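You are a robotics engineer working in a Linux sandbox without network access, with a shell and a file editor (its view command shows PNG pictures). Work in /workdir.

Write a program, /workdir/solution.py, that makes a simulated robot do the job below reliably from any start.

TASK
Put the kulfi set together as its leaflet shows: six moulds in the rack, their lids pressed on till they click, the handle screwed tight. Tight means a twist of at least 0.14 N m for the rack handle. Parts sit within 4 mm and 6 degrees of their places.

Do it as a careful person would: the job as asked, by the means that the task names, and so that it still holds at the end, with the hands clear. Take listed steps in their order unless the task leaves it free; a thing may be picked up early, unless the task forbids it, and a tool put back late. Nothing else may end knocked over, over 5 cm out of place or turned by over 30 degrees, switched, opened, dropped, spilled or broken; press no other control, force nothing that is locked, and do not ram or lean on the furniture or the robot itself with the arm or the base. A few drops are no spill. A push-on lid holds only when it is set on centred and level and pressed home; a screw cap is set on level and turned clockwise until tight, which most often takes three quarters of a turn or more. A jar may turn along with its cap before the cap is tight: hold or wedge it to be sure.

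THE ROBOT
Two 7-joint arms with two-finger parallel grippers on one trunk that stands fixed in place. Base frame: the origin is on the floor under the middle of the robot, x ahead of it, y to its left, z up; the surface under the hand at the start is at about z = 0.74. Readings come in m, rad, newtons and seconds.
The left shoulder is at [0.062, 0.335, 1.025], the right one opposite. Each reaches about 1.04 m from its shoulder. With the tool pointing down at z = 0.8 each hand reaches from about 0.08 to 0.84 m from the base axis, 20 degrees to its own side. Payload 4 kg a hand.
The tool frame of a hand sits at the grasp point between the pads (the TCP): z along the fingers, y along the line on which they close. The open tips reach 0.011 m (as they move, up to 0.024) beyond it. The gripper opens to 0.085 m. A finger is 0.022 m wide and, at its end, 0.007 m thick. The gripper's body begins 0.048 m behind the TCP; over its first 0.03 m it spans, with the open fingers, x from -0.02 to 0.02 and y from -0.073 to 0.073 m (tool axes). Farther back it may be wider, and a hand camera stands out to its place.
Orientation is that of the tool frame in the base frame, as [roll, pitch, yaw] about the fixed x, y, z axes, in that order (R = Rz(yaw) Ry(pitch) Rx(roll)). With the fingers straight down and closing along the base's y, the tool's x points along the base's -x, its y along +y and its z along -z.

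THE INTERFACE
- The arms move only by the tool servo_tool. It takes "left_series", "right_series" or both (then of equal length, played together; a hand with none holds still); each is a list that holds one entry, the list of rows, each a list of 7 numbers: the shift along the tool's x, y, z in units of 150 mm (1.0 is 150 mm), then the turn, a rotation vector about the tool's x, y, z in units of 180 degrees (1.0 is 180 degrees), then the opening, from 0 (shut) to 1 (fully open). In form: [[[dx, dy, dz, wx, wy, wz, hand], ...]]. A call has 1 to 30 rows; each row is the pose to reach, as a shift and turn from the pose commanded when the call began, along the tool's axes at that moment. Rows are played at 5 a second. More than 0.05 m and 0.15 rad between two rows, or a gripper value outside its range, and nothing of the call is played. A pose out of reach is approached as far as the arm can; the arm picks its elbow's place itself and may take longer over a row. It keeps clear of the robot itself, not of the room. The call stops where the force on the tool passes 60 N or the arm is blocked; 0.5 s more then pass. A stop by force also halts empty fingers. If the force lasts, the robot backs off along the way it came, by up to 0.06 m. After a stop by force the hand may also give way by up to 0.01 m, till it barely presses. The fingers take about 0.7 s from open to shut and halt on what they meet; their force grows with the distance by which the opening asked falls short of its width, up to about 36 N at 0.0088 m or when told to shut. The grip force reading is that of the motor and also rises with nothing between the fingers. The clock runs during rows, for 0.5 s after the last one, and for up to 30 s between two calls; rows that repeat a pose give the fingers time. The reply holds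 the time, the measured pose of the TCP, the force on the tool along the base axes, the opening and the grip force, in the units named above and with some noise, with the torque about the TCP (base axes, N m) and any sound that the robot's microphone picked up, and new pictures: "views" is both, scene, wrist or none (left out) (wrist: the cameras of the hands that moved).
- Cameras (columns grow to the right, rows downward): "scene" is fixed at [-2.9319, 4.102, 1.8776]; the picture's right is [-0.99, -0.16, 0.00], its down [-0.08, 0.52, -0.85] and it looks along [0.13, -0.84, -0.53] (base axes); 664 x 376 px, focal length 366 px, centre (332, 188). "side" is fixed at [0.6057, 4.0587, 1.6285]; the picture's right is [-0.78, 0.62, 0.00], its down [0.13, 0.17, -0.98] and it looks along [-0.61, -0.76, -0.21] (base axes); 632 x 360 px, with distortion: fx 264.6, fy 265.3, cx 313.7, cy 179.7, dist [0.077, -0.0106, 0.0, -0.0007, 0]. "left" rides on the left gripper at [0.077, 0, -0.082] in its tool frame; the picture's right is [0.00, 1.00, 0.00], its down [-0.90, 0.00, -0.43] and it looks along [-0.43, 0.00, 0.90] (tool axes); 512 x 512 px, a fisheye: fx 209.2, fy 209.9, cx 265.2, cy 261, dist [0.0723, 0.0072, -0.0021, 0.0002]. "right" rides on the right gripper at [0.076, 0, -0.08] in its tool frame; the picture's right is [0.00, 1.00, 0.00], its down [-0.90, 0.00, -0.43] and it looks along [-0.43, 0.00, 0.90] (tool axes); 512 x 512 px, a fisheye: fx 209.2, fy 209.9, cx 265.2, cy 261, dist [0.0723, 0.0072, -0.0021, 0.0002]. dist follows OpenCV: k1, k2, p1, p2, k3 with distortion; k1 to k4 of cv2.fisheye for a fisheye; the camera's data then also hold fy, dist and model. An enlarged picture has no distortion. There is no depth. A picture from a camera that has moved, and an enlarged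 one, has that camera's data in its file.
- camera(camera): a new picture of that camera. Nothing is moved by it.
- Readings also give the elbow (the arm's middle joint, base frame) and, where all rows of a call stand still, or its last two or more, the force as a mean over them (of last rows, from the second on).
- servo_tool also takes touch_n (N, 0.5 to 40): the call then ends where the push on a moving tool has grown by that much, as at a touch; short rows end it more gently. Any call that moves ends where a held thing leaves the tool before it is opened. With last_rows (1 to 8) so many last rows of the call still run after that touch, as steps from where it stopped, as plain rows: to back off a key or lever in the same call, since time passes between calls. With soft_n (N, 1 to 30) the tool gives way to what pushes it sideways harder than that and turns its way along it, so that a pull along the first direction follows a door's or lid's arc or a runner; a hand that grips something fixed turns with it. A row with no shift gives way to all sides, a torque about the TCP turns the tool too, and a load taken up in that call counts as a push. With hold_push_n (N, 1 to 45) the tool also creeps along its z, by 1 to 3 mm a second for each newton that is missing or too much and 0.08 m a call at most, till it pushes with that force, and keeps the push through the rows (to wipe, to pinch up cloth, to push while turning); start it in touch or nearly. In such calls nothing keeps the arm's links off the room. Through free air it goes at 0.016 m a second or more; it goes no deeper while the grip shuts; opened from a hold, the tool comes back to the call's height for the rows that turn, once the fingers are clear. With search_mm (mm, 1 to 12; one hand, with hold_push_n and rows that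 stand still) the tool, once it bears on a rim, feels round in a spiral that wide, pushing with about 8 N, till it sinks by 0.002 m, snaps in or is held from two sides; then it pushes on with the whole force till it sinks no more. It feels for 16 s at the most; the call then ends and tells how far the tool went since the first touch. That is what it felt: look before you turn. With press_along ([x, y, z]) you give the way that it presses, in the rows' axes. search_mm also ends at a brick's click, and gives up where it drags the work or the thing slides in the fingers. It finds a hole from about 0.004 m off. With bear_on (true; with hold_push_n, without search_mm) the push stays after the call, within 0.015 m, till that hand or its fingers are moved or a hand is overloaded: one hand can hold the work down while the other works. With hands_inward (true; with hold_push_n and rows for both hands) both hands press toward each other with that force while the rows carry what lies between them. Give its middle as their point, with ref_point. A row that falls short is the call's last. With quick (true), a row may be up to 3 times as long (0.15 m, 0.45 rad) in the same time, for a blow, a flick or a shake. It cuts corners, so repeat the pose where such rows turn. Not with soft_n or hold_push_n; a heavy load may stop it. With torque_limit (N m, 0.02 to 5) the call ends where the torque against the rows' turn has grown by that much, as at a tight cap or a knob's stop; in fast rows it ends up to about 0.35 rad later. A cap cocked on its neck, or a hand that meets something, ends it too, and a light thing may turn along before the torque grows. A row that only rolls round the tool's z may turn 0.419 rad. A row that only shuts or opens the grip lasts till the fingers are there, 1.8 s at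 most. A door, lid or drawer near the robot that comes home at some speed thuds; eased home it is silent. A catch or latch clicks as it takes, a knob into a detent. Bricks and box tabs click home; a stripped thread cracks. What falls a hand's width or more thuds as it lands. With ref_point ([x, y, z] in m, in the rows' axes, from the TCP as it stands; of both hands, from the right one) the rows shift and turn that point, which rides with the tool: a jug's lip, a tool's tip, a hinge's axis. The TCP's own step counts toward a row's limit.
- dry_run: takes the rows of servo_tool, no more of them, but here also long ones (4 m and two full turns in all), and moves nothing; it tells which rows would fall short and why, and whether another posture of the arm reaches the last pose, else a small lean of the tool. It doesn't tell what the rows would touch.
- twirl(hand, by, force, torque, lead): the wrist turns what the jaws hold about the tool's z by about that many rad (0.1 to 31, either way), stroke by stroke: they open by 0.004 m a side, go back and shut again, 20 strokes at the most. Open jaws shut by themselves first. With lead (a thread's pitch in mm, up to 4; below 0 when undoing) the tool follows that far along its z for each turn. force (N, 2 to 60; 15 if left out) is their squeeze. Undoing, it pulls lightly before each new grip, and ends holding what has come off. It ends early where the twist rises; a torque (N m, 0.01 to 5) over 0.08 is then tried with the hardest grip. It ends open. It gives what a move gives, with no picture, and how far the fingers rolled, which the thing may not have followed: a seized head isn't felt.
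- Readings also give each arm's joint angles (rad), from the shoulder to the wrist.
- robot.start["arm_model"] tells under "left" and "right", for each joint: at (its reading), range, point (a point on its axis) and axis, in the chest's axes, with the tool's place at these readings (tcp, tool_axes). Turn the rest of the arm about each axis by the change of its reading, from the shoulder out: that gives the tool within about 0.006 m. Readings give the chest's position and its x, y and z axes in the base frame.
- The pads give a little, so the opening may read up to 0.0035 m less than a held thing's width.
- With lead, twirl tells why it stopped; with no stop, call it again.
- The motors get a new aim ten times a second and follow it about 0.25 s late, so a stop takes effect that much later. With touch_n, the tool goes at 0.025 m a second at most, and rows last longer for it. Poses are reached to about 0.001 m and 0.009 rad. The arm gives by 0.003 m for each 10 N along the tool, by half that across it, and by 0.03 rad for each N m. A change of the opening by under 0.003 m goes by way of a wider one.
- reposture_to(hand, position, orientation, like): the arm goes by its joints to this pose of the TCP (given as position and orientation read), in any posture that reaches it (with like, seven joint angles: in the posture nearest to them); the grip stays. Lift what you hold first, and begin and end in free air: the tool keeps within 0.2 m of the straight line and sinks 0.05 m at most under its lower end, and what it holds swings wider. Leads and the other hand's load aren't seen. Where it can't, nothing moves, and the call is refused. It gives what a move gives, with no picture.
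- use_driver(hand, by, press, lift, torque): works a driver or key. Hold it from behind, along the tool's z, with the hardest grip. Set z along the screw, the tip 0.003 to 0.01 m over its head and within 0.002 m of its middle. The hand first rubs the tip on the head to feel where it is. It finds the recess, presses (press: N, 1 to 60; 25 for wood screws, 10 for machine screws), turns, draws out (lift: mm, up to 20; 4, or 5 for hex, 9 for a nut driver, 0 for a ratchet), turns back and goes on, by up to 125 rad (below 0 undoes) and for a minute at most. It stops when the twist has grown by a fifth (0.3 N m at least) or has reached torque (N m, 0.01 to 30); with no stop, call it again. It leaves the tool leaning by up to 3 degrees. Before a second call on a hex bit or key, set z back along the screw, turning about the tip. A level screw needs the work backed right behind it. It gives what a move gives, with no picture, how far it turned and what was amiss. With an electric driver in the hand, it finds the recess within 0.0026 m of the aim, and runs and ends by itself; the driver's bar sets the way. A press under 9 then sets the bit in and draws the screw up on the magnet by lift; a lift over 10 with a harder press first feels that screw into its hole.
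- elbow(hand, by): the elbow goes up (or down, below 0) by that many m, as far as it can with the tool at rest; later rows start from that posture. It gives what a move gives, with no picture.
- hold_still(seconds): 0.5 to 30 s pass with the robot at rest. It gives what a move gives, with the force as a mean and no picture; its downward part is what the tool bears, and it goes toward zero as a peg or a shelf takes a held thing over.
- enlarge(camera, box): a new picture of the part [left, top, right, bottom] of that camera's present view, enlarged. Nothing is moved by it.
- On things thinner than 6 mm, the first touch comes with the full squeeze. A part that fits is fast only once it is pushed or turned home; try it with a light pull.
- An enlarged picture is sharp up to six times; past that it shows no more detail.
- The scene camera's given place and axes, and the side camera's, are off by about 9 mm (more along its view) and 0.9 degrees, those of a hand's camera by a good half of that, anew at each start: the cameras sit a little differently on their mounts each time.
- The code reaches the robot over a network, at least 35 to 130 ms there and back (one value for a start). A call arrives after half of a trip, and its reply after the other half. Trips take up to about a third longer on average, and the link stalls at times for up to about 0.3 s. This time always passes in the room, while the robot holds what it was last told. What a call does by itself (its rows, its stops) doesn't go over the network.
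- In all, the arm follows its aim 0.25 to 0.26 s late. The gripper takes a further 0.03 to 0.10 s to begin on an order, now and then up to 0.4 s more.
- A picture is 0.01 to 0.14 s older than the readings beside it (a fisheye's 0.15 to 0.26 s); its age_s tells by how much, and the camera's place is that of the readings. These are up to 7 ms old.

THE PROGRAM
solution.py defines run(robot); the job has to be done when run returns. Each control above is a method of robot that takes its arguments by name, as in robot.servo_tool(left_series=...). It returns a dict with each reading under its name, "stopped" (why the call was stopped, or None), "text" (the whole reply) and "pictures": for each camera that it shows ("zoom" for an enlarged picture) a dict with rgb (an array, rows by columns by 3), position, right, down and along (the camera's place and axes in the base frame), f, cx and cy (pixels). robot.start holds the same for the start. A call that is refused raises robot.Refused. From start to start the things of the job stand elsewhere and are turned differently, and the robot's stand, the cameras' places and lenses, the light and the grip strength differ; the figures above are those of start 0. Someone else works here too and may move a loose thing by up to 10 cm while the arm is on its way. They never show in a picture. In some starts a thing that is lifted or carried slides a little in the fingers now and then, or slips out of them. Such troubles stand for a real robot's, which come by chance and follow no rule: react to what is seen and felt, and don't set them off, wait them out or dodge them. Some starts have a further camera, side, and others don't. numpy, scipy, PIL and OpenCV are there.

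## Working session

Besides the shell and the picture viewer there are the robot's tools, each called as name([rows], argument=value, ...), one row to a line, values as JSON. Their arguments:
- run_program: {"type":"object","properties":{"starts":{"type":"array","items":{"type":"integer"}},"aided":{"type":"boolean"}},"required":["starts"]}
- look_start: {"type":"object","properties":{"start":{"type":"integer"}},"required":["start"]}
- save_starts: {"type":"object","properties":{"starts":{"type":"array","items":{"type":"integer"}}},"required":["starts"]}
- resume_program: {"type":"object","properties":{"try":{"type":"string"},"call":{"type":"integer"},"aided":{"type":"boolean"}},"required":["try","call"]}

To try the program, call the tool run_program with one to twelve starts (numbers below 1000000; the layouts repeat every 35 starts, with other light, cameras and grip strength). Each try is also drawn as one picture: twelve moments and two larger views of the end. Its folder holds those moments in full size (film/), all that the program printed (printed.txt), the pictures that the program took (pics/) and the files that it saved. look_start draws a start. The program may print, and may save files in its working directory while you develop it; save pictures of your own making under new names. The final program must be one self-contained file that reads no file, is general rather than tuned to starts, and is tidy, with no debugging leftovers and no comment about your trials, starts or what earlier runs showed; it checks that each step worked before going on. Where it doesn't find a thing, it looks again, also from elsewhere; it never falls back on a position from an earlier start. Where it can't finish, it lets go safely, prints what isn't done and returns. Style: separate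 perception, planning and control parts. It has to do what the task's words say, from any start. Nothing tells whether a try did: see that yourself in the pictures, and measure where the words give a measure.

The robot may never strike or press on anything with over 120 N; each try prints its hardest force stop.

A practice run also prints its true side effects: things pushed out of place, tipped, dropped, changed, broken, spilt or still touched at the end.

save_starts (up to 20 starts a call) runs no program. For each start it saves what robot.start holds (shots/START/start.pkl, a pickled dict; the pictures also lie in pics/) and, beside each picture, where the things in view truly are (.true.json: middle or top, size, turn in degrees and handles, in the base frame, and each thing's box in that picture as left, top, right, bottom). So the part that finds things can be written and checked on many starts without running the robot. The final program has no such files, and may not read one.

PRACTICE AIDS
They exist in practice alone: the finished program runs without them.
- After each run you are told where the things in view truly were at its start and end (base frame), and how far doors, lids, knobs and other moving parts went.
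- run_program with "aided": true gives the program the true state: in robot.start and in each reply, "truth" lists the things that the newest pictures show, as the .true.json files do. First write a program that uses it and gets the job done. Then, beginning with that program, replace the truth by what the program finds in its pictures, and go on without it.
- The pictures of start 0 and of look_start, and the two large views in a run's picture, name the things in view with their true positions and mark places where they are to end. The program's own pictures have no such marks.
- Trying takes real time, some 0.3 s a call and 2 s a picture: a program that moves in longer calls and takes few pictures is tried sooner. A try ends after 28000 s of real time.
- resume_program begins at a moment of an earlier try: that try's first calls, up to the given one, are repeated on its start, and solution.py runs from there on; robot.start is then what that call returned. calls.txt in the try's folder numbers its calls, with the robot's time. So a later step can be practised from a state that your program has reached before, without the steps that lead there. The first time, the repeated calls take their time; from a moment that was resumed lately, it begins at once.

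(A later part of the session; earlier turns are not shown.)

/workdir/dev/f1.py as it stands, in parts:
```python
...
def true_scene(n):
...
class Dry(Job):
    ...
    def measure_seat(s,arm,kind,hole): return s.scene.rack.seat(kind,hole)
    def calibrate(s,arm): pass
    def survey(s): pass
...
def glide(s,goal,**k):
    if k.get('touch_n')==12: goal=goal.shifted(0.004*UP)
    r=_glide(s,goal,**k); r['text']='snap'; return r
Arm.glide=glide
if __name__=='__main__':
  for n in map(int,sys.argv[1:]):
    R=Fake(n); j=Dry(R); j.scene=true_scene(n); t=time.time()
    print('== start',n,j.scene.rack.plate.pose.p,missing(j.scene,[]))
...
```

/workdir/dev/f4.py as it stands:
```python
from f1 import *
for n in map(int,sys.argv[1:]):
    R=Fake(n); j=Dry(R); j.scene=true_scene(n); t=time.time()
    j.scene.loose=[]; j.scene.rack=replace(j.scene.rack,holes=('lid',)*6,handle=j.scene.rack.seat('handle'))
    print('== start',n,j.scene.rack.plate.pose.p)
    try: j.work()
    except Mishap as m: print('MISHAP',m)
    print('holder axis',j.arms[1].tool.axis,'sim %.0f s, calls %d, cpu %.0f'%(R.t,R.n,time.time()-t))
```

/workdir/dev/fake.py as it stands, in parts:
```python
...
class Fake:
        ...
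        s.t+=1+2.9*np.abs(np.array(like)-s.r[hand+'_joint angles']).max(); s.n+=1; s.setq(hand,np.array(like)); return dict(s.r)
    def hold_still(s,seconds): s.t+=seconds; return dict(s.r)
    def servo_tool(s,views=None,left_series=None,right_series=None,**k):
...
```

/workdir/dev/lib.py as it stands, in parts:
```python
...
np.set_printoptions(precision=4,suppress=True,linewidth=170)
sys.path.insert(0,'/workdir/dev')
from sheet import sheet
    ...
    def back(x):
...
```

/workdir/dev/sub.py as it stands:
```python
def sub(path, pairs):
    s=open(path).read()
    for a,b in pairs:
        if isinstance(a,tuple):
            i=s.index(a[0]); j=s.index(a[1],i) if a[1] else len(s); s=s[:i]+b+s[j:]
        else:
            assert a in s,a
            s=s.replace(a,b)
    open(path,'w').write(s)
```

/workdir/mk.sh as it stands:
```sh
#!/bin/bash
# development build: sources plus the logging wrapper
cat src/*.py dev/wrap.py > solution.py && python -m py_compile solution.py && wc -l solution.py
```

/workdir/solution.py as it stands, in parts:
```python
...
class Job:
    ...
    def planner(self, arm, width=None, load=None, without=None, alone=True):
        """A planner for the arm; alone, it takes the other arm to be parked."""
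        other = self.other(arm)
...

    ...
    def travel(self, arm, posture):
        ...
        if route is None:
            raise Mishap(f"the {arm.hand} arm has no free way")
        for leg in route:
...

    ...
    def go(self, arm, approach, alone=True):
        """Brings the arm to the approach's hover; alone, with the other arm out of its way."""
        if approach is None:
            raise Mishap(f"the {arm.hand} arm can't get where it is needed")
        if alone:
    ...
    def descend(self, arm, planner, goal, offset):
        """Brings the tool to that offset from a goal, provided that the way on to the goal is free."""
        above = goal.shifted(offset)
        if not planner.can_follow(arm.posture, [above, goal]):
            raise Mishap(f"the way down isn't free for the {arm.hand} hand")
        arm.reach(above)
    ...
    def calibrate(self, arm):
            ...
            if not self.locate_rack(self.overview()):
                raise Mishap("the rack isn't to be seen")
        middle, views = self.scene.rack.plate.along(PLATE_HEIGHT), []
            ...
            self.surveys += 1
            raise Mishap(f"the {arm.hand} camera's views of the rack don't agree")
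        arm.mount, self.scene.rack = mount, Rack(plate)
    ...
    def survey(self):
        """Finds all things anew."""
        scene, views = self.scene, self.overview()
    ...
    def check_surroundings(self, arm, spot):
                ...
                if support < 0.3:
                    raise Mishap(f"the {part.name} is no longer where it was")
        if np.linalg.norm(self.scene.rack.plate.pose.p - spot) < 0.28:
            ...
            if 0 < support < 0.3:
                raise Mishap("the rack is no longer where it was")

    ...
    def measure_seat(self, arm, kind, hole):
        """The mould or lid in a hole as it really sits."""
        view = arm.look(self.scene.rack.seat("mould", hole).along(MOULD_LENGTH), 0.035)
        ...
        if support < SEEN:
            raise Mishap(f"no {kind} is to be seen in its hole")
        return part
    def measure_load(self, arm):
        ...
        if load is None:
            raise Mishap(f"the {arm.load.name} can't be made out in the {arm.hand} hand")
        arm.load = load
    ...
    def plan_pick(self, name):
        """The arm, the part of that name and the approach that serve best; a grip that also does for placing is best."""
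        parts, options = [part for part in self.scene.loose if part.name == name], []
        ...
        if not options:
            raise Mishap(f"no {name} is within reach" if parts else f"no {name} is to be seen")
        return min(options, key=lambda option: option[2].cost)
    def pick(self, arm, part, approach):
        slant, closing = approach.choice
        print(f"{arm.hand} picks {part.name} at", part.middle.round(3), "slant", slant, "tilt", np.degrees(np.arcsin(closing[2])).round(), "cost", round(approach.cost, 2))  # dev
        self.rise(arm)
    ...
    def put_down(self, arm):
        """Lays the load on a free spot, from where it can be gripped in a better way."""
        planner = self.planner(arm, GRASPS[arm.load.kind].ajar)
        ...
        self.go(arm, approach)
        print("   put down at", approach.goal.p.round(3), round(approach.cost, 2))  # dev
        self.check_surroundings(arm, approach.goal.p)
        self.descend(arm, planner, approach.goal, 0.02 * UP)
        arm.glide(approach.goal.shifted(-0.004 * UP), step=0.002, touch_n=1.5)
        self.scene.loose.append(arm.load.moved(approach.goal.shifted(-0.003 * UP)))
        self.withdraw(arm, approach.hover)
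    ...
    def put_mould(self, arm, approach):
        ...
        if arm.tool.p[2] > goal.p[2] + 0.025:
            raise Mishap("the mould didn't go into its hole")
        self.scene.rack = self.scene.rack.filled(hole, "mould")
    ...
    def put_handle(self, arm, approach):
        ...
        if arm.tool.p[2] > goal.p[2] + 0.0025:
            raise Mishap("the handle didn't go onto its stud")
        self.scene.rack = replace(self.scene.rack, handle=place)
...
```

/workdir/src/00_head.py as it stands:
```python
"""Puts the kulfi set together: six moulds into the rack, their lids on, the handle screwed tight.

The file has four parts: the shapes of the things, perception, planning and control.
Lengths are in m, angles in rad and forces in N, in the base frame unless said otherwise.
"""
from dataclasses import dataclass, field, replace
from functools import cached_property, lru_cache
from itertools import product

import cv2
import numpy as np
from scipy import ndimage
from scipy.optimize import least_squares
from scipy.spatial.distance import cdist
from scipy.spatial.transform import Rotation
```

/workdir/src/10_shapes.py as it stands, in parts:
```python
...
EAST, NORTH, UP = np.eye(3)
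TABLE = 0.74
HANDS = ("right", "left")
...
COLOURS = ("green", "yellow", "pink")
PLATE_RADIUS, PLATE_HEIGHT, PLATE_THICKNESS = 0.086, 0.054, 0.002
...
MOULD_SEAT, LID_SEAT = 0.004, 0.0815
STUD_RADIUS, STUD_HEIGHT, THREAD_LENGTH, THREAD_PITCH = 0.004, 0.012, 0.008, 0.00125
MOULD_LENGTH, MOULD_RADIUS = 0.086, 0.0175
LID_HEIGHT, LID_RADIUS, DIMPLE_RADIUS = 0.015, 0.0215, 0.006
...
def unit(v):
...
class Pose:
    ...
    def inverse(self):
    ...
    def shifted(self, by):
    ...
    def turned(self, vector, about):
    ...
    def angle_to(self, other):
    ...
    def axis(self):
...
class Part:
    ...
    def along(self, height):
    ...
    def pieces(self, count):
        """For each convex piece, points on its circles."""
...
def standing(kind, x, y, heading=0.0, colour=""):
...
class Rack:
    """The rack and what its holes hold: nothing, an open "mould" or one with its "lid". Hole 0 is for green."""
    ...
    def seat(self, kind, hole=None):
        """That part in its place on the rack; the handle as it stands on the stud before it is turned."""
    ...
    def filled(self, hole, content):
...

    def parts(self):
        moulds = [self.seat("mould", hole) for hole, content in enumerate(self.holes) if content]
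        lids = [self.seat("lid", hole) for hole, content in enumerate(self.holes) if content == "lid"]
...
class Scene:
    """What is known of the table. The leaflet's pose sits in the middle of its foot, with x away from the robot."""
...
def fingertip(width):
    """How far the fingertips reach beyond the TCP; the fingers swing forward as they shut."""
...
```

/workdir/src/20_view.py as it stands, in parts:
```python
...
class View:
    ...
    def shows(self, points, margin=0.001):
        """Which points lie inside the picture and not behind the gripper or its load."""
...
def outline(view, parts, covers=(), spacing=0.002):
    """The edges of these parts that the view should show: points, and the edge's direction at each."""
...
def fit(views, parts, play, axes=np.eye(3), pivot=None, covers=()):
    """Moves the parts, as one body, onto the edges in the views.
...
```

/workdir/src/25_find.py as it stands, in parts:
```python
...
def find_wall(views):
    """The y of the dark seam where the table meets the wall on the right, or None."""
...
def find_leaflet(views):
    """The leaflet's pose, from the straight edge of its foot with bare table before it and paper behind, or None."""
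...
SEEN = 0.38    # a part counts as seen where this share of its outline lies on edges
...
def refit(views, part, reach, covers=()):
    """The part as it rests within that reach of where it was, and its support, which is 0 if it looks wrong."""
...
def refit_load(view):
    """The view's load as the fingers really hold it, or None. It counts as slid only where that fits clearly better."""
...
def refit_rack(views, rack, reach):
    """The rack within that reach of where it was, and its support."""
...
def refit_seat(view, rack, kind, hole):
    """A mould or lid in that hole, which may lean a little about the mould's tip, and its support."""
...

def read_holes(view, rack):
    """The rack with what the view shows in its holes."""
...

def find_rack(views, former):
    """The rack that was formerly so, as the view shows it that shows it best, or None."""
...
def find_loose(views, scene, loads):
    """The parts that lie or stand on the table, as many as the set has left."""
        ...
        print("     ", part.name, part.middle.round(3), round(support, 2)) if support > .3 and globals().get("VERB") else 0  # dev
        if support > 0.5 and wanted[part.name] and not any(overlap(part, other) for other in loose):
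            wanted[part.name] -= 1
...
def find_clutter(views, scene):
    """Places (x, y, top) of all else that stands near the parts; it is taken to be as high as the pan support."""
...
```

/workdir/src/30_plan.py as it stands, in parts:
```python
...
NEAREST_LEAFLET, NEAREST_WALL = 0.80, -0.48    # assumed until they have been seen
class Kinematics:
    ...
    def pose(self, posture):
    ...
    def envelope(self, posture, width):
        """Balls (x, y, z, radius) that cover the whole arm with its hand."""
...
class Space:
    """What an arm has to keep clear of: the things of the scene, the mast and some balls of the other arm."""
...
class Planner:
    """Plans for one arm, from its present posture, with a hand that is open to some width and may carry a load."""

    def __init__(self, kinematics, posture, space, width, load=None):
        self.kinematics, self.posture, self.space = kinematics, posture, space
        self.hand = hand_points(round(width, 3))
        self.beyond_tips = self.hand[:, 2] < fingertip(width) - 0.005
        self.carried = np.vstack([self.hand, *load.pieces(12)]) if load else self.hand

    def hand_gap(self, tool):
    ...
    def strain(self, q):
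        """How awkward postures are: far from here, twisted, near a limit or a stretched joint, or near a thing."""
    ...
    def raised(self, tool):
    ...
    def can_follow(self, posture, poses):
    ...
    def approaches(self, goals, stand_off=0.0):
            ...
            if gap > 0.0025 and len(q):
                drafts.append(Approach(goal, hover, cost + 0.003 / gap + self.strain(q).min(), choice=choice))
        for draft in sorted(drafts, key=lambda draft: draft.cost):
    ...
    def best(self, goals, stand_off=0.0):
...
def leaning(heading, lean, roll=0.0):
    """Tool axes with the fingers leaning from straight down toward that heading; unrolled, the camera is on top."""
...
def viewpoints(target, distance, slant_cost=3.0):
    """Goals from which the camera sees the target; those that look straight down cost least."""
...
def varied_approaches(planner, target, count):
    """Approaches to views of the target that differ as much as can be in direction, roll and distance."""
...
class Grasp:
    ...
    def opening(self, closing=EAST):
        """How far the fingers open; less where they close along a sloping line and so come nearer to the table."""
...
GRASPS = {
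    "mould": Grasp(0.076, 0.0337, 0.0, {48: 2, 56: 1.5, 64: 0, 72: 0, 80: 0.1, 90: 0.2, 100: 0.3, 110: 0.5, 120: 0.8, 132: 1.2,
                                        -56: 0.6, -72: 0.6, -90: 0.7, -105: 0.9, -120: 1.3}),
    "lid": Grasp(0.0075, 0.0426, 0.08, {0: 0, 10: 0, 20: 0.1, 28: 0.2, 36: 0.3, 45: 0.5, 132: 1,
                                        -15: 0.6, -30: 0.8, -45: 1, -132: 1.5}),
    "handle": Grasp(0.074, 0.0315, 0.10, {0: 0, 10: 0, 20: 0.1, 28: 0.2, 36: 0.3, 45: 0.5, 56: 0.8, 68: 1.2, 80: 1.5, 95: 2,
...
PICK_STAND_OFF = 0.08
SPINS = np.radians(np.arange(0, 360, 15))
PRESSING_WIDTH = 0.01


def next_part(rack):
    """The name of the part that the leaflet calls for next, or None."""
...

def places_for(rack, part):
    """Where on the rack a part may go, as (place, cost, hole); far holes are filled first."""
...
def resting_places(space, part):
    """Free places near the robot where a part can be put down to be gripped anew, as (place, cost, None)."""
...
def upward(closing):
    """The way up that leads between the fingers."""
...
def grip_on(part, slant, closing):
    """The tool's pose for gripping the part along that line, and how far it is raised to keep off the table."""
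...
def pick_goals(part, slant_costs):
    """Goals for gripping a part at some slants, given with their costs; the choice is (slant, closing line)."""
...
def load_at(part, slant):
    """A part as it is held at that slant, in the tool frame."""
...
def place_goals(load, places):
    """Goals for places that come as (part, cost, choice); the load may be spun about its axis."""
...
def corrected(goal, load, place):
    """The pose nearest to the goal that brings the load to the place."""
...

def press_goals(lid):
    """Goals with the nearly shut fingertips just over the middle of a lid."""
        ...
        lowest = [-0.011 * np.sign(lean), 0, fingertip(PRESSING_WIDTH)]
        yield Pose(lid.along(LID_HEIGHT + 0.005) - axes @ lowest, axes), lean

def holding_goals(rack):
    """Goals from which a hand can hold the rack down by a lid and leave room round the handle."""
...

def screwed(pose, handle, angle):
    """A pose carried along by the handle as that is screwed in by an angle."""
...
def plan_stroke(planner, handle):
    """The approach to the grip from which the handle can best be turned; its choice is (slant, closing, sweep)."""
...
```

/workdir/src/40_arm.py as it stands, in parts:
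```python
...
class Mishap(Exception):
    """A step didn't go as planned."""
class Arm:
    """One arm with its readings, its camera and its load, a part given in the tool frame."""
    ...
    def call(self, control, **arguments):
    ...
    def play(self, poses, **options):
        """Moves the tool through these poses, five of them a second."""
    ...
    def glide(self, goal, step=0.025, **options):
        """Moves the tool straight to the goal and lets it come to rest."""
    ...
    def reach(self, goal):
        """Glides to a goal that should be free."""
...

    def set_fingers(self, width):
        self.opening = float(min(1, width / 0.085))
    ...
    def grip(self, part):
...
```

```bash
cd /workdir && cat > src/50_job.py <<'E'
PARKED = {"right": np.array([0, -0.15, 0, 1.9, 0, 1.3, 0]), "left": np.array([0.3, -0.15, 0, 1.9, 0, 1.3, 0])}
SURVEY_SPOTS = {"right": [(0.44, -0.36), (0.76, -0.36), (0.76, -0.12)],
                "left": [(0.44, -0.12), (0.42, 0.12), (0.74, 0.12)]}


class Robot:
    """The two arms and what they know of the scene: getting about and looking."""

    def __init__(self, robot):
        self.arms = [Arm(robot, hand) for hand in HANDS]
        self.scene = Scene()
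        self.calibrated = set()
        self.setbacks = 0       # mishaps in the present step; the more there were, the more the plans are varied
        self.alarmed = False    # whether a thing near the hand's way was found moved since the last grip
        self.random = np.random.default_rng(0)

    # ------------------------------------------------------------ getting about

    def other(self, arm):
        return self.arms[1 - self.arms.index(arm)]

    def whim(self):
        return 0.5 * min(self.setbacks, 4) * self.random.random()

    def planner(self, arm, width=None, load=None, without=None, alone=True):
        """A planner for the arm; alone, it takes the other arm to be parked."""
        other = self.other(arm)
        balls = other.kinematics.envelope(PARKED[other.hand] if alone else other.posture, other.width)
        return Planner(arm.kinematics, arm.posture, Space(self.scene, balls, without),
                       arm.width if width is None else width, load or arm.load, self.whim)

    def rise(self, arm):
        """Lifts the hand above all things, and lets go of what it isn't meant to carry."""
        if arm.load is None and arm.opening == 0:
            arm.set_fingers(arm.width + 0.009)
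        above = self.planner(arm).raised(arm.tool)
        if above.p[2] > arm.tool.p[2] + 0.01:
            arm.glide(above)

    def travel(self, arm, posture):
        self.rise(arm)
        route = self.planner(arm, alone=False).route(posture, self.random)
        if route is None:
            raise Mishap(f"the {arm.hand} arm has no free way")
        for leg in route:
            arm.swing(leg)

    def park(self, arm):
        if np.abs(arm.posture - PARKED[arm.hand]).max() > 0.1:
            self.travel(arm, PARKED[arm.hand])

    def go(self, arm, approach, alone=True):
        """Brings the arm to the approach's hover; alone, with the other arm out of its way."""
        if approach is None:
            raise Mishap(f"the {arm.hand} arm can't get where it is needed")
        if alone:
            self.park(self.other(arm))
        self.travel(arm, approach.posture)
        arm.call("hold_still", seconds=0.5)

    def descend(self, arm, planner, goal, offset):
        """Brings the tool to that offset from a goal, provided that the way on to the goal is free."""
        above = goal.shifted(offset)
        if not planner.can_follow(arm.posture, [above, goal]):
            raise Mishap(f"the way down isn't free for the {arm.hand} hand")
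        arm.reach(above)

    # ------------------------------------------------------------ looking

    def overview(self):
        """Whole pictures from above all parts of the table; after a mishap, from other places."""
        views, stray = [], 0.04 * (self.setbacks > 0)
        for arm in sorted(self.arms, key=lambda arm: -np.abs(arm.posture - PARKED[arm.hand]).max()):
            for spot in SURVEY_SPOTS[arm.hand] + self.random.uniform(-stray, stray, (3, 2)):
                approach = self.planner(arm).best(viewpoints(np.array([*spot, TABLE]), 0.31, slant_cost=8))
                if approach:
                    self.go(arm, approach)
                    views.append(arm.look())
        return views

    def locate_rack(self, views):
        rack = find_rack(views, self.scene.rack or Rack(standing("rack", 0, 0, np.pi / 2)))
        self.scene.rack = rack or self.scene.rack
        return rack is not None

    def calibrate(self):
        """Measures how each hand's camera sits on its mount, from several views of the bare rack."""
        views = [arm.first_view for arm in self.arms]
        self.scene.wall = self.scene.wall or find_wall(views)
        if (self.setbacks or not self.locate_rack(views)) and not self.locate_rack(self.overview()):
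            raise Mishap("the rack isn't to be seen")
        for arm in [arm for arm in self.arms if arm not in self.calibrated]:
            middle, views = self.scene.rack.plate.along(PLATE_HEIGHT), []
            for approach in varied_approaches(self.planner(arm), middle, 4):
                self.go(arm, approach)
                views.append(arm.look(middle, 0.115))
            mount, plate, support = calibrate(views, self.scene.rack.plate)
            print("   mount", arm.hand, mount * 1000, plate.pose.p, support)  # dev
            if support < 0.5:
                raise Mishap(f"the {arm.hand} camera's views of the rack don't agree")
            arm.mount, self.scene.rack = mount, Rack(plate)
            self.calibrated.add(arm)

    def survey(self):
        """Finds all things anew."""
        scene, views = self.scene, self.overview()
        scene.wall = find_wall(views) or scene.wall or NEAREST_WALL
        scene.leaflet = find_leaflet(views) or scene.leaflet
        if not self.locate_rack(views):
            raise Mishap("the rack isn't to be seen")
        if self.setbacks:
            self.inspect_rack()
        scene.loose = find_loose(views, scene, [arm.load for arm in self.arms if arm.load])
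        scene.clutter = find_clutter(views, scene)
        print("   survey", scene.wall, scene.rack.plate.pose.p, [(p.name, p.middle.round(3).tolist()) for p in scene.loose], len(scene.clutter))  # dev

    def inspect_rack(self):
        """Looks down on the rack with an empty hand to see what it holds."""
        arm = min(self.arms, key=lambda arm: (arm.load is not None, -np.abs(arm.posture - PARKED[arm.hand]).max()))
        self.rise(arm)
        arm.set_fingers(1)
        self.go(arm, self.planner(arm).best(viewpoints(self.scene.rack.plate.along(LID_SEAT), 0.25, slant_cost=8)))
        view = self.measure_rack(arm)
        self.scene.rack = read_rack(view, self.scene.rack)

    def check_surroundings(self, arm, spot):
        """Makes sure that no thing of the set near the spot has been moved since the survey."""
        moved = None if self.alarmed else first_moved(arm.look(), self.scene, spot)
        if moved:
            self.alarmed = True
            raise Mishap(f"the {moved.name} is no longer where it was")

    def measure_rack(self, arm):
        view = arm.look(self.scene.rack.plate.along(0.07), 0.11)
        rack, support = refit_rack([view], self.scene.rack, 0.004)
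        print("   rack", round(support, 2), ((rack.plate.pose.p - self.scene.rack.plate.pose.p) * 1000).round(1), np.degrees(rack.plate.pose.angle_to(self.scene.rack.plate.pose)).round(1))  # dev
        if support < SEEN:
            raise Mishap("the rack is no longer where it was")
        self.scene.rack = rack
        return view

    def measure_seat(self, arm, kind, hole):
        """The mould or lid in a hole as it really sits."""
        view = arm.look(self.scene.rack.seat("mould", hole).along(MOULD_LENGTH), 0.035)
        part, support = refit_seat(view, self.scene.rack, kind, hole)
        print("   seat", kind, hole, round(support, 2), ((part.along(0.08 if kind == "mould" else 0) - self.scene.rack.seat(kind, hole).along(0.08 if kind == "mould" else 0)) * 1000).round(1))  # dev
        if support < SEEN:
            raise Mishap(f"no {kind} is to be seen in its hole")
        return part

    def measure_load(self, arm):
        load = refit_load(arm.look(arm.held().middle, 0.03 if arm.load.kind == "lid" else 0.05))
        if load is None:
            raise Mishap(f"the {arm.load.name} can't be made out in the {arm.hand} hand")
        arm.load = load


TIGHT, TWIST = 0.14, 0.22    # the least twist on the handle, and the one aimed at, in N m
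PATIENCE = 8                 # so many mishaps in one step end the job


class Job(Robot):
    """The steps of the leaflet."""

    def __init__(self, robot):
        super().__init__(robot)
        self.clicked = set()    # the holes whose lids have been pressed home
        self.placings = 0       # how often it was tried to place the present load
        self.twist = 0.0

    # ------------------------------------------------------------ fetching

    def plan_place(self, arm, load):
        grasp = GRASPS[load.kind]
        return self.planner(arm, grasp.ajar, load).best(place_goals(load, places_for(self.scene.rack, load)), grasp.stand_off)

    def plan_pick(self, name):
        """The arm, the part of that name and the approach that serve best; a grip that also does for placing is best."""
        parts, options = [part for part in self.scene.loose if part.name == name], []
        for arm in self.arms if parts else []:
            grasp = GRASPS[parts[0].kind]
            places = {slant: self.plan_place(arm, load_at(parts[0], slant)) for slant in grasp.slants}
            costs = {slant: grasp.slants[slant] + (min(place.cost, 4) if place else 5) for slant, place in places.items()}
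            for part in parts:
                planner = self.planner(arm, grasp.opening(), without=part)
                options.append((arm, part, planner.best(pick_goals(part, costs), PICK_STAND_OFF)))
        options = [option for option in options if option[2]]
        if not options:
            raise Mishap(f"no {name} is within reach" if parts else f"no {name} is to be seen")
        return min(options, key=lambda option: option[2].cost + self.whim())

    def pick(self, arm, part, approach):
        slant, closing = approach.choice
        print(f"{arm.hand} picks {part.name} at", part.middle.round(3), "slant", slant, "tilt", np.degrees(np.arcsin(closing[2])).round(), "cost", round(approach.cost, 2))  # dev
        self.rise(arm)
        arm.set_fingers(GRASPS[part.kind].opening(closing))
        self.go(arm, approach)
        self.check_surroundings(arm, part.middle)
        covers = [other for other in self.scene.parts() if other is not part]
        seen, support = refit([arm.look(part.middle, 0.06)], part, 0.008, covers)
        print("   part", round(support, 2), ((seen.middle - part.middle) * 1000).round(1))  # dev
        if support < SEEN:
            raise Mishap(f"the {part.name} is no longer where it was")
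        closing = seen.pose.R @ part.pose.R.T @ closing
        goal, _ = grip_on(seen, slant, closing)
        self.descend(arm, self.planner(arm, without=part), goal, 0.04 * upward(closing))
        arm.reach(goal)
        arm.grip(part)
        self.scene.loose.remove(part)
        arm.load, self.placings, self.alarmed = seen.moved(goal.inverse()), 0, False
        arm.glide(goal.shifted(0.04 * upward(closing)))
        arm.glide(self.planner(arm).raised(approach.hover))

    def put_down(self, arm):
        """Lays the load on a free spot, from where it can be gripped in a better way."""
        planner = self.planner(arm, GRASPS[arm.load.kind].ajar)
        goals = place_goals(arm.load, resting_places(planner.space, arm.load))
        approach = planner.best(((tool.shifted(0.003 * UP), cost + 8 * abs(tool.R[2, 1]) - tool.axis[2], choice)
                                 for tool, cost, choice in goals if tool.axis[2] < -0.6), PICK_STAND_OFF)
        self.go(arm, approach)
        print("   put down at", approach.goal.p.round(3), round(approach.cost, 2))  # dev
        self.check_surroundings(arm, approach.goal.p)
        self.descend(arm, planner, approach.goal, 0.02 * UP)
        arm.glide(approach.goal.shifted(-0.004 * UP), step=0.002, touch_n=1.5)
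        self.scene.loose.append(arm.load.moved(approach.goal.shifted(-0.003 * UP)))
        self.withdraw(arm, approach.hover)

    def withdraw(self, arm, hover):
        arm.release()
        arm.glide(arm.tool.shifted(0.03 * upward(arm.tool.R[:, 1])))
        arm.glide(hover)

    # ------------------------------------------------------------ putting together

    def add(self, name):
        """Puts a part of that name into its place, or gets one step nearer to that."""
        arm = next((arm for arm in self.arms if arm.load), None)
        if arm is None:
            arm, part, approach = self.plan_pick(name)
            self.pick(arm, part, approach)
        self.placings += 1
        if arm.load.name == name and self.placings <= 3:
            self.measure_load(arm)
            if approach := self.plan_place(arm, arm.load):
                put = {"mould": self.put_mould, "lid": self.put_lid, "handle": self.put_handle}[arm.load.kind]
                return put(arm, approach, self.line_up(arm, approach))
        self.put_down(arm)

    def line_up(self, arm, approach):
        """Brings the load just over its place on the rack, and returns the tool's goal."""
        kind, hole = arm.load.kind, approach.choice
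        self.go(arm, approach)
        self.measure_rack(arm)
        place = self.scene.rack.seat(kind, hole)
        if kind == "lid":
            mouth = self.measure_seat(arm, "mould", hole).along(LID_SEAT - MOULD_SEAT)
            place = place.moved(Pose((mouth - place.pose.p) * [1, 1, 0]))
        self.measure_load(arm)
        goal = corrected(approach.goal, arm.load, place)
        self.descend(arm, self.planner(arm), goal, (0.065 if kind == "mould" else 0.02) * UP)
        return goal

    def put_mould(self, arm, approach, goal):
        reply = arm.glide(goal.shifted(0.002 * UP), touch_n=4)
        print("   in", bool(reply["stopped"]), ((arm.tool.p - goal.p) * 1000).round(1), arm.force)  # dev
        if arm.tool.p[2] > goal.p[2] + 0.025:
            raise Mishap("the mould didn't go into its hole")
        self.scene.rack = self.scene.rack.filled(approach.choice, "mould")
        self.withdraw(arm, approach.hover)
        self.measure_seat(arm, "mould", approach.choice)

    def put_lid(self, arm, approach, goal):
        arm.reach(goal.shifted(0.012 * UP))
        if any(arm.press(goal.shifted(-0.004 * UP), force) for force in (12, 8)):
            self.clicked.add(approach.choice)
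        elif arm.tool.p[2] > goal.p[2] + 0.004:
            raise Mishap(f"the {arm.load.name} didn't go over its mould")
        print("   press", approach.choice in self.clicked, ((arm.tool.p - goal.p) * 1000).round(1), arm.force)  # dev
        self.scene.rack = self.scene.rack.filled(approach.choice, "lid")
        self.withdraw(arm, approach.hover)
        self.measure_seat(arm, "lid", approach.choice)

    def touch_lid(self, arm, goals):
        """Sets the fingertips on a lid from the best of these goals, and returns the approach taken."""
        self.rise(arm)
        arm.set_fingers(PRESSING_WIDTH)
        approach = self.planner(arm).best(goals, 0.06)
        self.go(arm, approach)
        before = self.scene.rack.plate.pose
        self.measure_rack(arm)
        goal = self.scene.rack.plate.pose @ before.inverse() @ approach.goal
        self.descend(arm, self.planner(arm), goal, 0.01 * UP)
        return replace(approach, goal=goal.shifted(-PRESSING_GAP * UP))

    def press_home(self, hole):
        """Presses a lid that hasn't clicked with the fingertips; one that was home already sits low and stays silent."""
        lid = self.scene.rack.seat("lid", hole)
        arm = min((arm for arm in self.arms if arm.load is None),
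                  key=lambda arm: np.linalg.norm(lid.middle - arm.kinematics.shoulder) + 0.3 * self.whim())
        approach = self.touch_lid(arm, ((tool, 3 * lean, None) for tool, lean in press_goals(lid)))
        clicked = arm.press(approach.goal.shifted(-0.01 * UP), 25)
        height = arm.tool.p[2] - approach.goal.p[2]
        print("   press home", hole, clicked, round(height * 1000, 1), arm.force)  # dev
        arm.glide(approach.hover)
        if not clicked and abs(height) > 0.002:
            raise Mishap(f"the {lid.name} doesn't click")
        self.clicked.add(hole)

    def put_handle(self, arm, approach, goal):
        arm.reach(goal.shifted(0.008 * UP))
        print("   over stud", ((arm.tool.p - goal.p) * 1000).round(1))  # dev
        arm.press(goal.shifted(-0.003 * UP), 3)
        print("   stud", ((arm.tool.p - goal.p) * 1000).round(1), arm.force)  # dev
        if arm.tool.p[2] > goal.p[2] + 0.0025:
            raise Mishap("the handle didn't go onto its stud")
        self.scene.rack = replace(self.scene.rack, handle=self.scene.rack.seat("handle"))
        self.withdraw(arm, approach.hover)

    def screw(self):
        """Screws the handle tight with one hand while the other holds the rack down."""
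        arm, holder = self.arms[::-1 if self.setbacks % 3 == 2 else 1]
        hold = self.touch_lid(holder, holding_goals(self.scene.rack))
        holder.press(hold.goal.shifted(-0.005 * UP), 3)
        reply = holder.play([holder.tool] * 8, hold_push_n=12, bear_on=True, press_along=(-UP @ holder.tool.R).tolist())
        print("   hold", ((holder.tool.p - hold.goal.p) * 1000).round(1), holder.force, holder.tool.axis, reply["stopped"])  # dev
        self.rise(arm)
        arm.set_fingers(GRASPS["handle"].ajar)
        handle = self.scene.rack.handle
        approach = plan_stroke(self.planner(arm, without=handle, alone=False), handle)
        self.go(arm, approach, alone=False)
        slant, closing, sweep = approach.choice
        print("   stroke", approach.choice)  # dev
        self.measure_rack(arm)
        start, _ = grip_on(self.scene.rack.handle, slant, closing)
        self.descend(arm, self.planner(arm, without=self.scene.rack.handle, alone=False), start, 0.03 * UP)
        arm.reach(start)
        while self.stroke(arm, sweep) < TIGHT:
            if self.scene.rack.thread_left() < -4 * np.pi:
                raise Mishap("the handle turns without getting tight")
        arm.glide(arm.tool.shifted(0.04 * UP))
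        holder.glide(hold.hover)

    def stroke(self, arm, sweep):
        """Grips the handle, turns it by up to the sweep, lets go and turns back. Returns the twist that was reached."""
        rack = self.scene.rack
        arm.grip(rack.handle)
        start, angle, twist = arm.tool, 0.0, 0.0
        print("   grip", ((start.place(0.013 * UP) - rack.handle.along(0.074)) * 1000).round(1), arm.force, arm.torque, arm.width)  # dev
        while angle < sweep - 0.05 and twist < TWIST - 0.03:
            free = rack.thread_left() - angle - 2
            pace, limit = (0.13, 0.08) if free > 0.3 and twist < 0.05 else (0.02, TWIST - twist)
            end = min(sweep, angle + 28 * pace, angle + free if pace > 0.1 else np.inf)
            steps = np.linspace(angle, end, int((end - angle) / pace) + 2)[1:]
            reply = arm.play([screwed(start, rack.handle, step) for step in steps], torque_limit=limit)
            angle = arm.tool.angle_to(start)
            twist = arm.twist_about(rack.handle)
            print("   turn", pace, round(angle, 2), "left", round(rack.thread_left() - angle, 2), bool(reply["stopped"]), reply.get("heard"), "twist", round(twist, 3), arm.force, self.other(arm).force)  # dev
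        self.scene.rack = replace(rack, handle=rack.handle.moved(screwed(Pose(np.zeros(3)), rack.handle, angle)))
        arm.set_fingers(GRASPS["handle"].ajar)
        if twist < TIGHT:
            end = arm.tool
            arm.play([end.turned(back * UP, rack.handle.pose.p) for back in np.linspace(0, angle, int(angle / 0.13) + 2)[1:]])
        self.twist = twist
        return twist

    # ------------------------------------------------------------ the whole

    def left_to_do(self):
        """The steps that aren't done yet, in the leaflet's order, as (words, action)."""
        rack = self.scene.rack or Rack(None)
        self.clicked &= {hole for hole, content in enumerate(rack.holes) if content == "lid"}
        steps = [("put a mould in", partial(self.add, "mould"))] * rack.holes.count("")
        for hole in sorted(set(range(6)) - self.clicked, key=lambda hole: (hole % 3, rack.holes[hole] != "lid")):
            name = f"{COLOURS[hole % 3]} lid"
            if rack.holes[hole] == "lid":
                steps.append((f"press a {name} home", partial(self.press_home, hole)))
            else:
                steps.append((f"put a {name} on", partial(self.add, name)))
        steps += [("put the handle on", partial(self.add, "handle"))] * (rack.handle is None)
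        return steps + [("screw the handle tight", self.screw)] * (rack.handle is None or self.twist < TIGHT)

    def work(self):
        """Takes stock and then does what is left to do."""
        for arm in self.arms:
            self.rise(arm)
        if len(self.calibrated) < len(self.arms):
            self.calibrate()
        self.survey()
        while steps := self.left_to_do():
            steps[0][1]()
            if len(self.left_to_do()) < len(steps):
                self.setbacks = 0

    def leave(self):
        """Puts down what is still held and takes the hands away."""
        for arm in self.arms:
            with suppress(Mishap):
                self.rise(arm)
        for arm in self.arms:
            with suppress(Mishap):
                if arm.load:
                    self.put_down(arm)
                self.park(arm)


def run(robot):
    job, mishaps = Job(robot), 0
    while job.left_to_do() and job.setbacks < PATIENCE and mishaps < 5 * PATIENCE:
        try:
            job.work()
        except Mishap as mishap:
            print(f"Looking again, since {mishap}.")
            job.setbacks, mishaps = job.setbacks + 1, mishaps + 1
    job.leave()
    undone = [words for words, _ in job.left_to_do()]
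    print(f"Not done: {'; '.join(undone)}." if undone else f"Done; the handle was tightened with {job.twist:.2f} N m.")
E
cat > /tmp/e.py <<'E'
import sys; sys.path.insert(0,'/workdir/dev')
from sub import sub
sub('src/00_head.py',[("from dataclasses","from contextlib import suppress\nfrom dataclasses"),("cached_property, lru_cache","cached_property, lru_cache, partial")])
sub('src/10_shapes.py',[('''    def parts(self):
        moulds =''','''    def thread_left(self):
        """The angle by which the handle has yet to be turned."""
        return (self.handle.pose.p[2] - TABLE - PLATE_HEIGHT) / THREAD_PITCH * 2 * np.pi

    def parts(self):
        moulds =''')])
sub('src/25_find.py',[(("def read_holes","def find_rack"),'''def read_rack(view, rack):
    """The rack with what the view shows in its holes and on its stud; in doubt, with what was there before."""
    for hole in range(6):
        supports = {kind: refit_seat(view, rack, kind, hole)[1] for kind in ("mould", "lid")}
        print("   hole", hole, {k: round(v, 2) for k, v in supports.items()}, repr(rack.holes[hole]))  # dev
        supports[""] = SEEN + 0.1
        supports[rack.holes[hole]] += 0.1
        rack = rack.filled(hole, max(supports, key=supports.get))
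    handle = rack.handle or rack.seat("handle")
    _, support = fit([view], [handle], [0.001, 0.001, 0.002, 0.02, 0.02, 0], covers=replace(rack, handle=None).parts())
    print("   handle", round(support, 2), rack.handle is not None)  # dev
    return replace(rack, handle=handle if support > SEEN + 0.2 * (rack.handle is None) else None)


def first_moved(view, scene, spot):
    """A thing of the set near the spot that the view doesn't show where it was, or None."""
    for part in scene.loose:
        covers = [other for other in scene.parts() if other is not part]
        if np.linalg.norm(part.middle - spot) > 0.2 or not view.shows(part.pieces(12)[0]).mean() > 0.8:
            continue
        if len(outline(view, [part], covers)[0]) > 0.8 * len(outline(view, [part])[0]):
            support = fit([view], [part], [0.004, 0.004, 0, 0, 0, 0], covers=covers)[1]
            print("      near", part.name, round(support, 2)) if support < 0.55 else 0  # dev
            if support < 0.3:
                return part
    if np.linalg.norm(scene.rack.plate.pose.p - spot) < 0.28 and view.shows(scene.rack.plate.pieces(24)[0]).mean() > 0.5:
        support = refit_rack([view], scene.rack, 0.003)[1]
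        print("      near rack", round(support, 2)) if support < 0.55 else 0  # dev
        if support < 0.3:
            return scene.rack.plate
    return None


'''),("if support > 0.5 and wanted","if support > 0.55 and wanted")])
sub('src/30_plan.py',[('''    """Plans for one arm, from its present posture, with a hand that is open to some width and may carry a load."""

    def __init__(self, kinematics, posture, space, width, load=None):
        self.kinematics, self.posture, self.space = kinematics, posture, space
''','''    """Plans for one arm, from its present posture, with a hand that is open to some width and may carry a load.

    The whim is a function that gives a random cost, so that a plan that has failed isn't simply made again.
    """

    def __init__(self, kinematics, posture, space, width, load, whim):
        self.kinematics, self.posture, self.space, self.whim = kinematics, posture, space, whim
'''),("cost + 0.003 / gap + self.strain(q).min(), choice","cost + 0.003 / gap + self.strain(q).min() + self.whim(), choice"),
(("def next_part","def places_for"),""),
("PRESSING_WIDTH = 0.01\n","PRESSING_WIDTH, PRESSING_GAP = 0.01, 0.005\n"),("LID_HEIGHT + 0.005) - axes","LID_HEIGHT + PRESSING_GAP) - axes")])
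sub('src/40_arm.py',[('''    def set_fingers(self''','''    def press(self, goal, force):
        """Moves slowly toward the goal till the push has grown by that force. Tells whether a snap was heard."""
        return "snap" in str(self.glide(goal, step=0.002, touch_n=force).get("heard"))

    def twist_about(self, part):
        """The mean torque with which an upright part resists being turned clockwise."""
        torques = []
        for _ in range(3):
            self.call("hold_still", seconds=0.5)
            torques.append(self.torque + np.cross(self.tool.p - part.pose.p, self.force))
        return np.mean(torques, axis=0)[2]

    def set_fingers(self''')])
sub('src/50_job.py',[("        arm.glide(approach.goal.shifted(-0.004 * UP), step=0.002, touch_n=1.5)\n","        arm.press(approach.goal.shifted(-0.004 * UP), 1.5)\n")])
sub('dev/f1.py',[("    def calibrate(s,arm): pass","    def calibrate(s): pass"),("r['text']='snap'","r['heard']='snap'"),("Arm.glide=glide","Arm.glide=glide\nArm.twist_about=lambda s,part: 0.22*(J.scene.rack.thread_left()<1)"),("j=Dry(R);","J=j=Dry(R);"),("    if k.get('touch_n')==12: goal=goal.shifted(0.004*UP)","    if k.get('touch_n') in (12,3): goal=goal.shifted(0.004*UP)")])
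E
python /tmp/e.py && ./mk.sh && cd dev && timeout 550 python f1.py 1 | grep -v "turn\|grip\|   in\|press" | cut -c1-200
```

```text
1803 solution.py
== start 1 [ 0.574 -0.186  0.74 ] {}
left picks mould at [ 0.519 -0.016  0.752] slant 64 tilt 0.0 cost 1.11
   part 1.0 [0. 0. 0.]
left picks mould at [ 0.607 -0.021  0.752] slant 80 tilt 0.0 cost 0.93
   part 1.0 [0. 0. 0.]
right picks mould at [ 0.51  -0.384  0.752] slant 72 tilt -0.0 cost 1.68
   part 1.0 [0. 0. 0.]
right picks mould at [ 0.604 -0.368  0.752] slant 72 tilt -0.0 cost 1.76
   part 1.0 [0. 0. 0.]
right picks mould at [ 0.732 -0.382  0.752] slant 80 tilt -0.0 cost 2.14
   part 1.0 [0. 0. 0.]
right picks mould at [ 0.726 -0.134  0.752] slant 80 tilt -17.0 cost 3.17
   part 1.0 [0. 0. 0.]
left picks green lid at [0.394 0.056 0.747] slant 0 tilt 0.0 cost 1.28
   part 1.0 [0. 0. 0.]
right picks green lid at [ 0.36  -0.459  0.747] slant 0 tilt 0.0 cost 1.46
   part 1.0 [0. 0. 0.]
right picks yellow lid at [0.696 0.091 0.747] slant 10 tilt 0.0 cost 0.91
   part 1.0 [0. 0. 0.]
right picks yellow lid at [ 0.643 -0.477  0.747] slant -15 tilt 0.0 cost 2.4
   part 1.0 [0. 0. 0.]
right picks pink lid at [0.533 0.099 0.747] slant 0 tilt 0.0 cost 0.71
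   part 1.0 [0. 0. 0.]
right picks pink lid at [ 0.751 -0.256  0.747] slant 0 tilt 0.0 cost 1.42
   part 1.0 [0. 0. 0.]
left picks handle at [0.657 0.184 0.783] slant 10 tilt 0.0 cost 0.7
   part 1.0 [0. 0. 0.]
   over stud [-0. -0.  8.]
   stud [-0. -0.  1.] [-0.2  0.3  0. ]
   hold [ 0. -0. -1.] [-0.2  0.3  0. ] [-0.     -0.9063 -0.4226] None
   stroke (32, array([-0.866, -0.5  ,  0.   ]), np.float64(1.2))Traceback (most recent call last):
  File "/workdir/dev/f1.py", line 40, in <module>
    try: j.work()
         ~~~~~~^^
  File "/workdir/src/50_job.py", line 391, in work
    if len(self.left_to_do()) < len(steps):
           ~~~~~~~~~~~~~~~^^
  File "/workdir/src/50_job.py", line 380, in left_to_do
    return steps + [("screw the handle tight", self.screw)] * (rack.handle is None or self.twist < TIGHT)
                   ~~~~~~~~~~~~~~~~~~~~~~~~~~~~~~~~~~~~~~~~~^~~~~~~~~~~~~~~~~~~~~~~~~~~~~~~~~~~~~~~~~~~~~
TypeError: can't multiply sequence by non-int of type 'numpy.bool'
```

```bash
cd /workdir && cat > /tmp/e.py <<'E'
import sys; sys.path.insert(0,'/workdir/dev')
from sub import sub
sub('src/40_arm.py',[("return np.mean(torques, axis=0)[2]","return float(np.mean(torques, axis=0)[2])")])
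sub('src/30_plan.py',[(("def press_goals","def screwed"),'''def press_goals(lid, roll=0.0):
    """Goals with the nearly shut fingertips just over the middle of a lid, as (tool pose, lean)."""
    for heading, lean in product(SPINS, np.radians([0, 15, 30, 45, 55, 65])):
        axes = leaning(heading, lean, roll)
        lowest = [-0.011 * np.sign(lean) * np.cos(roll), 0, fingertip(PRESSING_WIDTH)]
        yield Pose(lid.along(LID_HEIGHT + PRESSING_GAP) - axes @ lowest, axes), lean


def holding_goals(rack):
    """Goals from which a hand can hold the rack down by a lid and leave room round the handle, best with its camera below."""
    for hole, (roll, cost) in product(range(6), ((np.pi, 0), (0, 1))):
        lid = rack.seat("lid", hole)
        inward = unit((rack.plate.pose.p - lid.pose.p) * [1, 1, 0])
        for tool, lean in press_goals(lid, roll):
            if lean > 0.7 and tool.axis @ inward > 0.8 * np.sin(lean):
                yield tool, cost + 3 * (1 - tool.axis @ inward), hole


''')])
open('dev/f4.py','w').write('''from f1 import *
import f1
for n in map(int,sys.argv[1:]):
    R=Fake(n); f1.J=j=Dry(R); j.scene=true_scene(n); t=time.time()
    j.scene.loose=[]; j.scene.rack=replace(j.scene.rack,holes=('lid',)*6,handle=j.scene.rack.seat('handle')); j.clicked=set(range(6))
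    print('== start',n,j.scene.rack.plate.pose.p)
    try: j.work()
    except Mishap as m: print('MISHAP',m)
    print('holder x',j.arms[1].tool.R[:,0],j.arms[1].posture.round(1),'sim %.0f s, calls %d, cpu %.0f'%(R.t,R.n,time.time()-t))
''')
sub('dev/f1.py',[("0.22*(J.scene.rack.thread_left()<1)","0.22*bool(J.scene.rack.thread_left()<1)")])
E
python /tmp/e.py && cd dev && (timeout 550 python f4.py 0 1 2 3 4 5 > /tmp/a.txt & timeout 550 python f4.py 6 7 8 9 10 11 >/tmp/b.txt; wait); cat /tmp/a.txt /tmp/b.txt | grep -v "turn\|grip\|   in\|press" | cut -c1-200
```

```text
== start 0 [ 0.646 -0.131  0.74 ]
   hold [-0.  0. -1.] [-0.3 -0.1 -0.2] [-0.     -0.9063 -0.4226] None
   stroke (16, array([0.866, 0.5  , 0.   ]), np.float64(1.0))
holder x [-0.      0.4226 -0.9063] [ 0.   1.  -0.1  1.3 -1.2  1.2 -1. ] sim 305 s, calls 177, cpu 7
== start 1 [ 0.574 -0.186  0.74 ]
   hold [ 0. -0. -1.] [-0.2  0.3  0. ] [ 0.2346 -0.8754 -0.4226] None
   stroke (16, array([0.7071, 0.7071, 0.    ]), np.float64(1.0))
holder x [-0.1094  0.4082 -0.9063] [-0.1  0.9 -0.6  1.9 -1.8  0.6 -0.4] sim 301 s, calls 178, cpu 8
== start 2 [ 0.534 -0.128  0.74 ]
   hold [ 0.  0. -1.] [ 0.5 -0.1  0.4] [ 0.     -0.9063 -0.4226] None
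   stroke (40, array([-0.7071, -0.7071,  0.    ]), np.float64(1.4))
holder x [-0.      0.4226 -0.9063] [ 0.   0.8 -0.1  1.7 -1.3  1.1 -0.7] sim 280 s, calls 135, cpu 8
== start 3 [ 0.618 -0.113  0.74 ]
   hold [ 0. -0. -1.] [ 0.5  0.5 -0.8] [ 0.     -0.9063 -0.4226] None
   stroke (32, array([-0.866, -0.5  ,  0.   ]), np.float64(1.2))
holder x [-0.      0.4226 -0.9063] [-0.   0.9 -0.1  1.4 -1.2  1.2 -0.9] sim 286 s, calls 150, cpu 7
== start 4 [ 0.625 -0.129  0.74 ]
   hold [ 0.  0. -1.] [-0.1 -0.1 -0.4] [ 0.9063  0.     -0.4226] None
   stroke (16, array([-0.7071,  0.7071,  0.    ]), np.float64(1.2))
holder x [-0.4226 -0.     -0.9063] [ 0.9  0.9 -0.5  1.7  1.8  1.4  0.7] sim 277 s, calls 150, cpu 6
== start 5 [ 0.62  -0.173  0.74 ]
   hold [ 0.  0. -1.] [ 0.6  0.4 -0.5] [ 0.     -0.9063 -0.4226] None
   stroke (40, array([-0.866, -0.5  ,  0.   ]), np.float64(1.4))
holder x [ 0.      0.4226 -0.9063] [-0.1  1.  -0.4  1.4 -1.   0.9 -1. ] sim 280 s, calls 135, cpu 8
== start 6 [ 0.499 -0.181  0.74 ]
   hold [-0. -0. -1.] [0.5 0.  0.3] [-0.     -0.9063 -0.4226] None
   stroke (40, array([-0.7071, -0.7071,  0.    ]), np.float64(1.4))
holder x [-0.      0.4226 -0.9063] [-0.1  0.9 -0.5  1.8 -1.3  0.8 -0.6] sim 280 s, calls 135, cpu 8
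== start 7 [ 0.65  -0.143  0.74 ]
   hold [-0.  0. -1.] [ 0.4 -0.9  0.8] [-0.     -0.9063 -0.4226] None
   stroke (16, array([0.7071, 0.7071, 0.    ]), np.float64(1.2))
holder x [-0.      0.4226 -0.9063] [ 0.   1.  -0.1  1.3 -1.2  1.1 -1. ] sim 284 s, calls 150, cpu 7
== start 8 [ 0.43  -0.163  0.74 ]
   hold [ 0.  0. -1.] [-0.5 -0.1 -0.2] [-0.4532 -0.7849 -0.4226] None
   stroke (24, array([0.9659, 0.2588, 0.    ]), np.float64(1.2))
holder x [ 0.2113  0.366  -0.9063] [ 0.2  1.  -0.1  1.3 -1.   1.4 -0.9] sim 286 s, calls 150, cpu 8
== start 9 [ 0.567 -0.182  0.74 ]
   hold [ 0.  0. -1.] [ 0.  -0.4 -0.1] [-0.2346 -0.8754 -0.4226] None
   stroke (40, array([-0.866, -0.5  ,  0.   ]), np.float64(1.4))
   !! short right [0.0336] 0.36810741137734215
   !! short right [0.0021] 0.3857002651316548
   !! short right [0.0319] 0.39921784127935434
   !! short right [0.0865] 0.39964291502897575
   !! short right [0.0367] 0.39195816395803984
   !! short right [0.0369] 0.3938680991942354
holder x [ 0.1094  0.4082 -0.9063] [-0.   1.1 -0.4  1.1 -0.8  1.2 -1.1] sim 261 s, calls 129, cpu 7
== start 10 [ 0.719 -0.122  0.74 ]
   hold [ 0.  0. -1.] [0.7 0.  0.7] [ 0.8754 -0.2346 -0.4226] None
   stroke (24, array([-0.5  ,  0.866,  0.   ]), np.float64(1.2))
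holder x [-0.4082  0.1094 -0.9063] [ 0.8  0.8 -0.2  1.9  2.2  0.9  0.5] sim 280 s, calls 151, cpu 5
== start 11 [ 0.577 -0.138  0.74 ]
   hold [-0.  0. -1.] [-0.2  0.3  0.3] [-0.     -0.9063 -0.4226] None
   stroke (32, array([-0.866, -0.5  ,  0.   ]), np.float64(1.2))
holder x [ 0.      0.4226 -0.9063] [ 0.   0.9 -0.1  1.6 -1.3  1.1 -0.8] sim 286 s, calls 150, cpu 7
```

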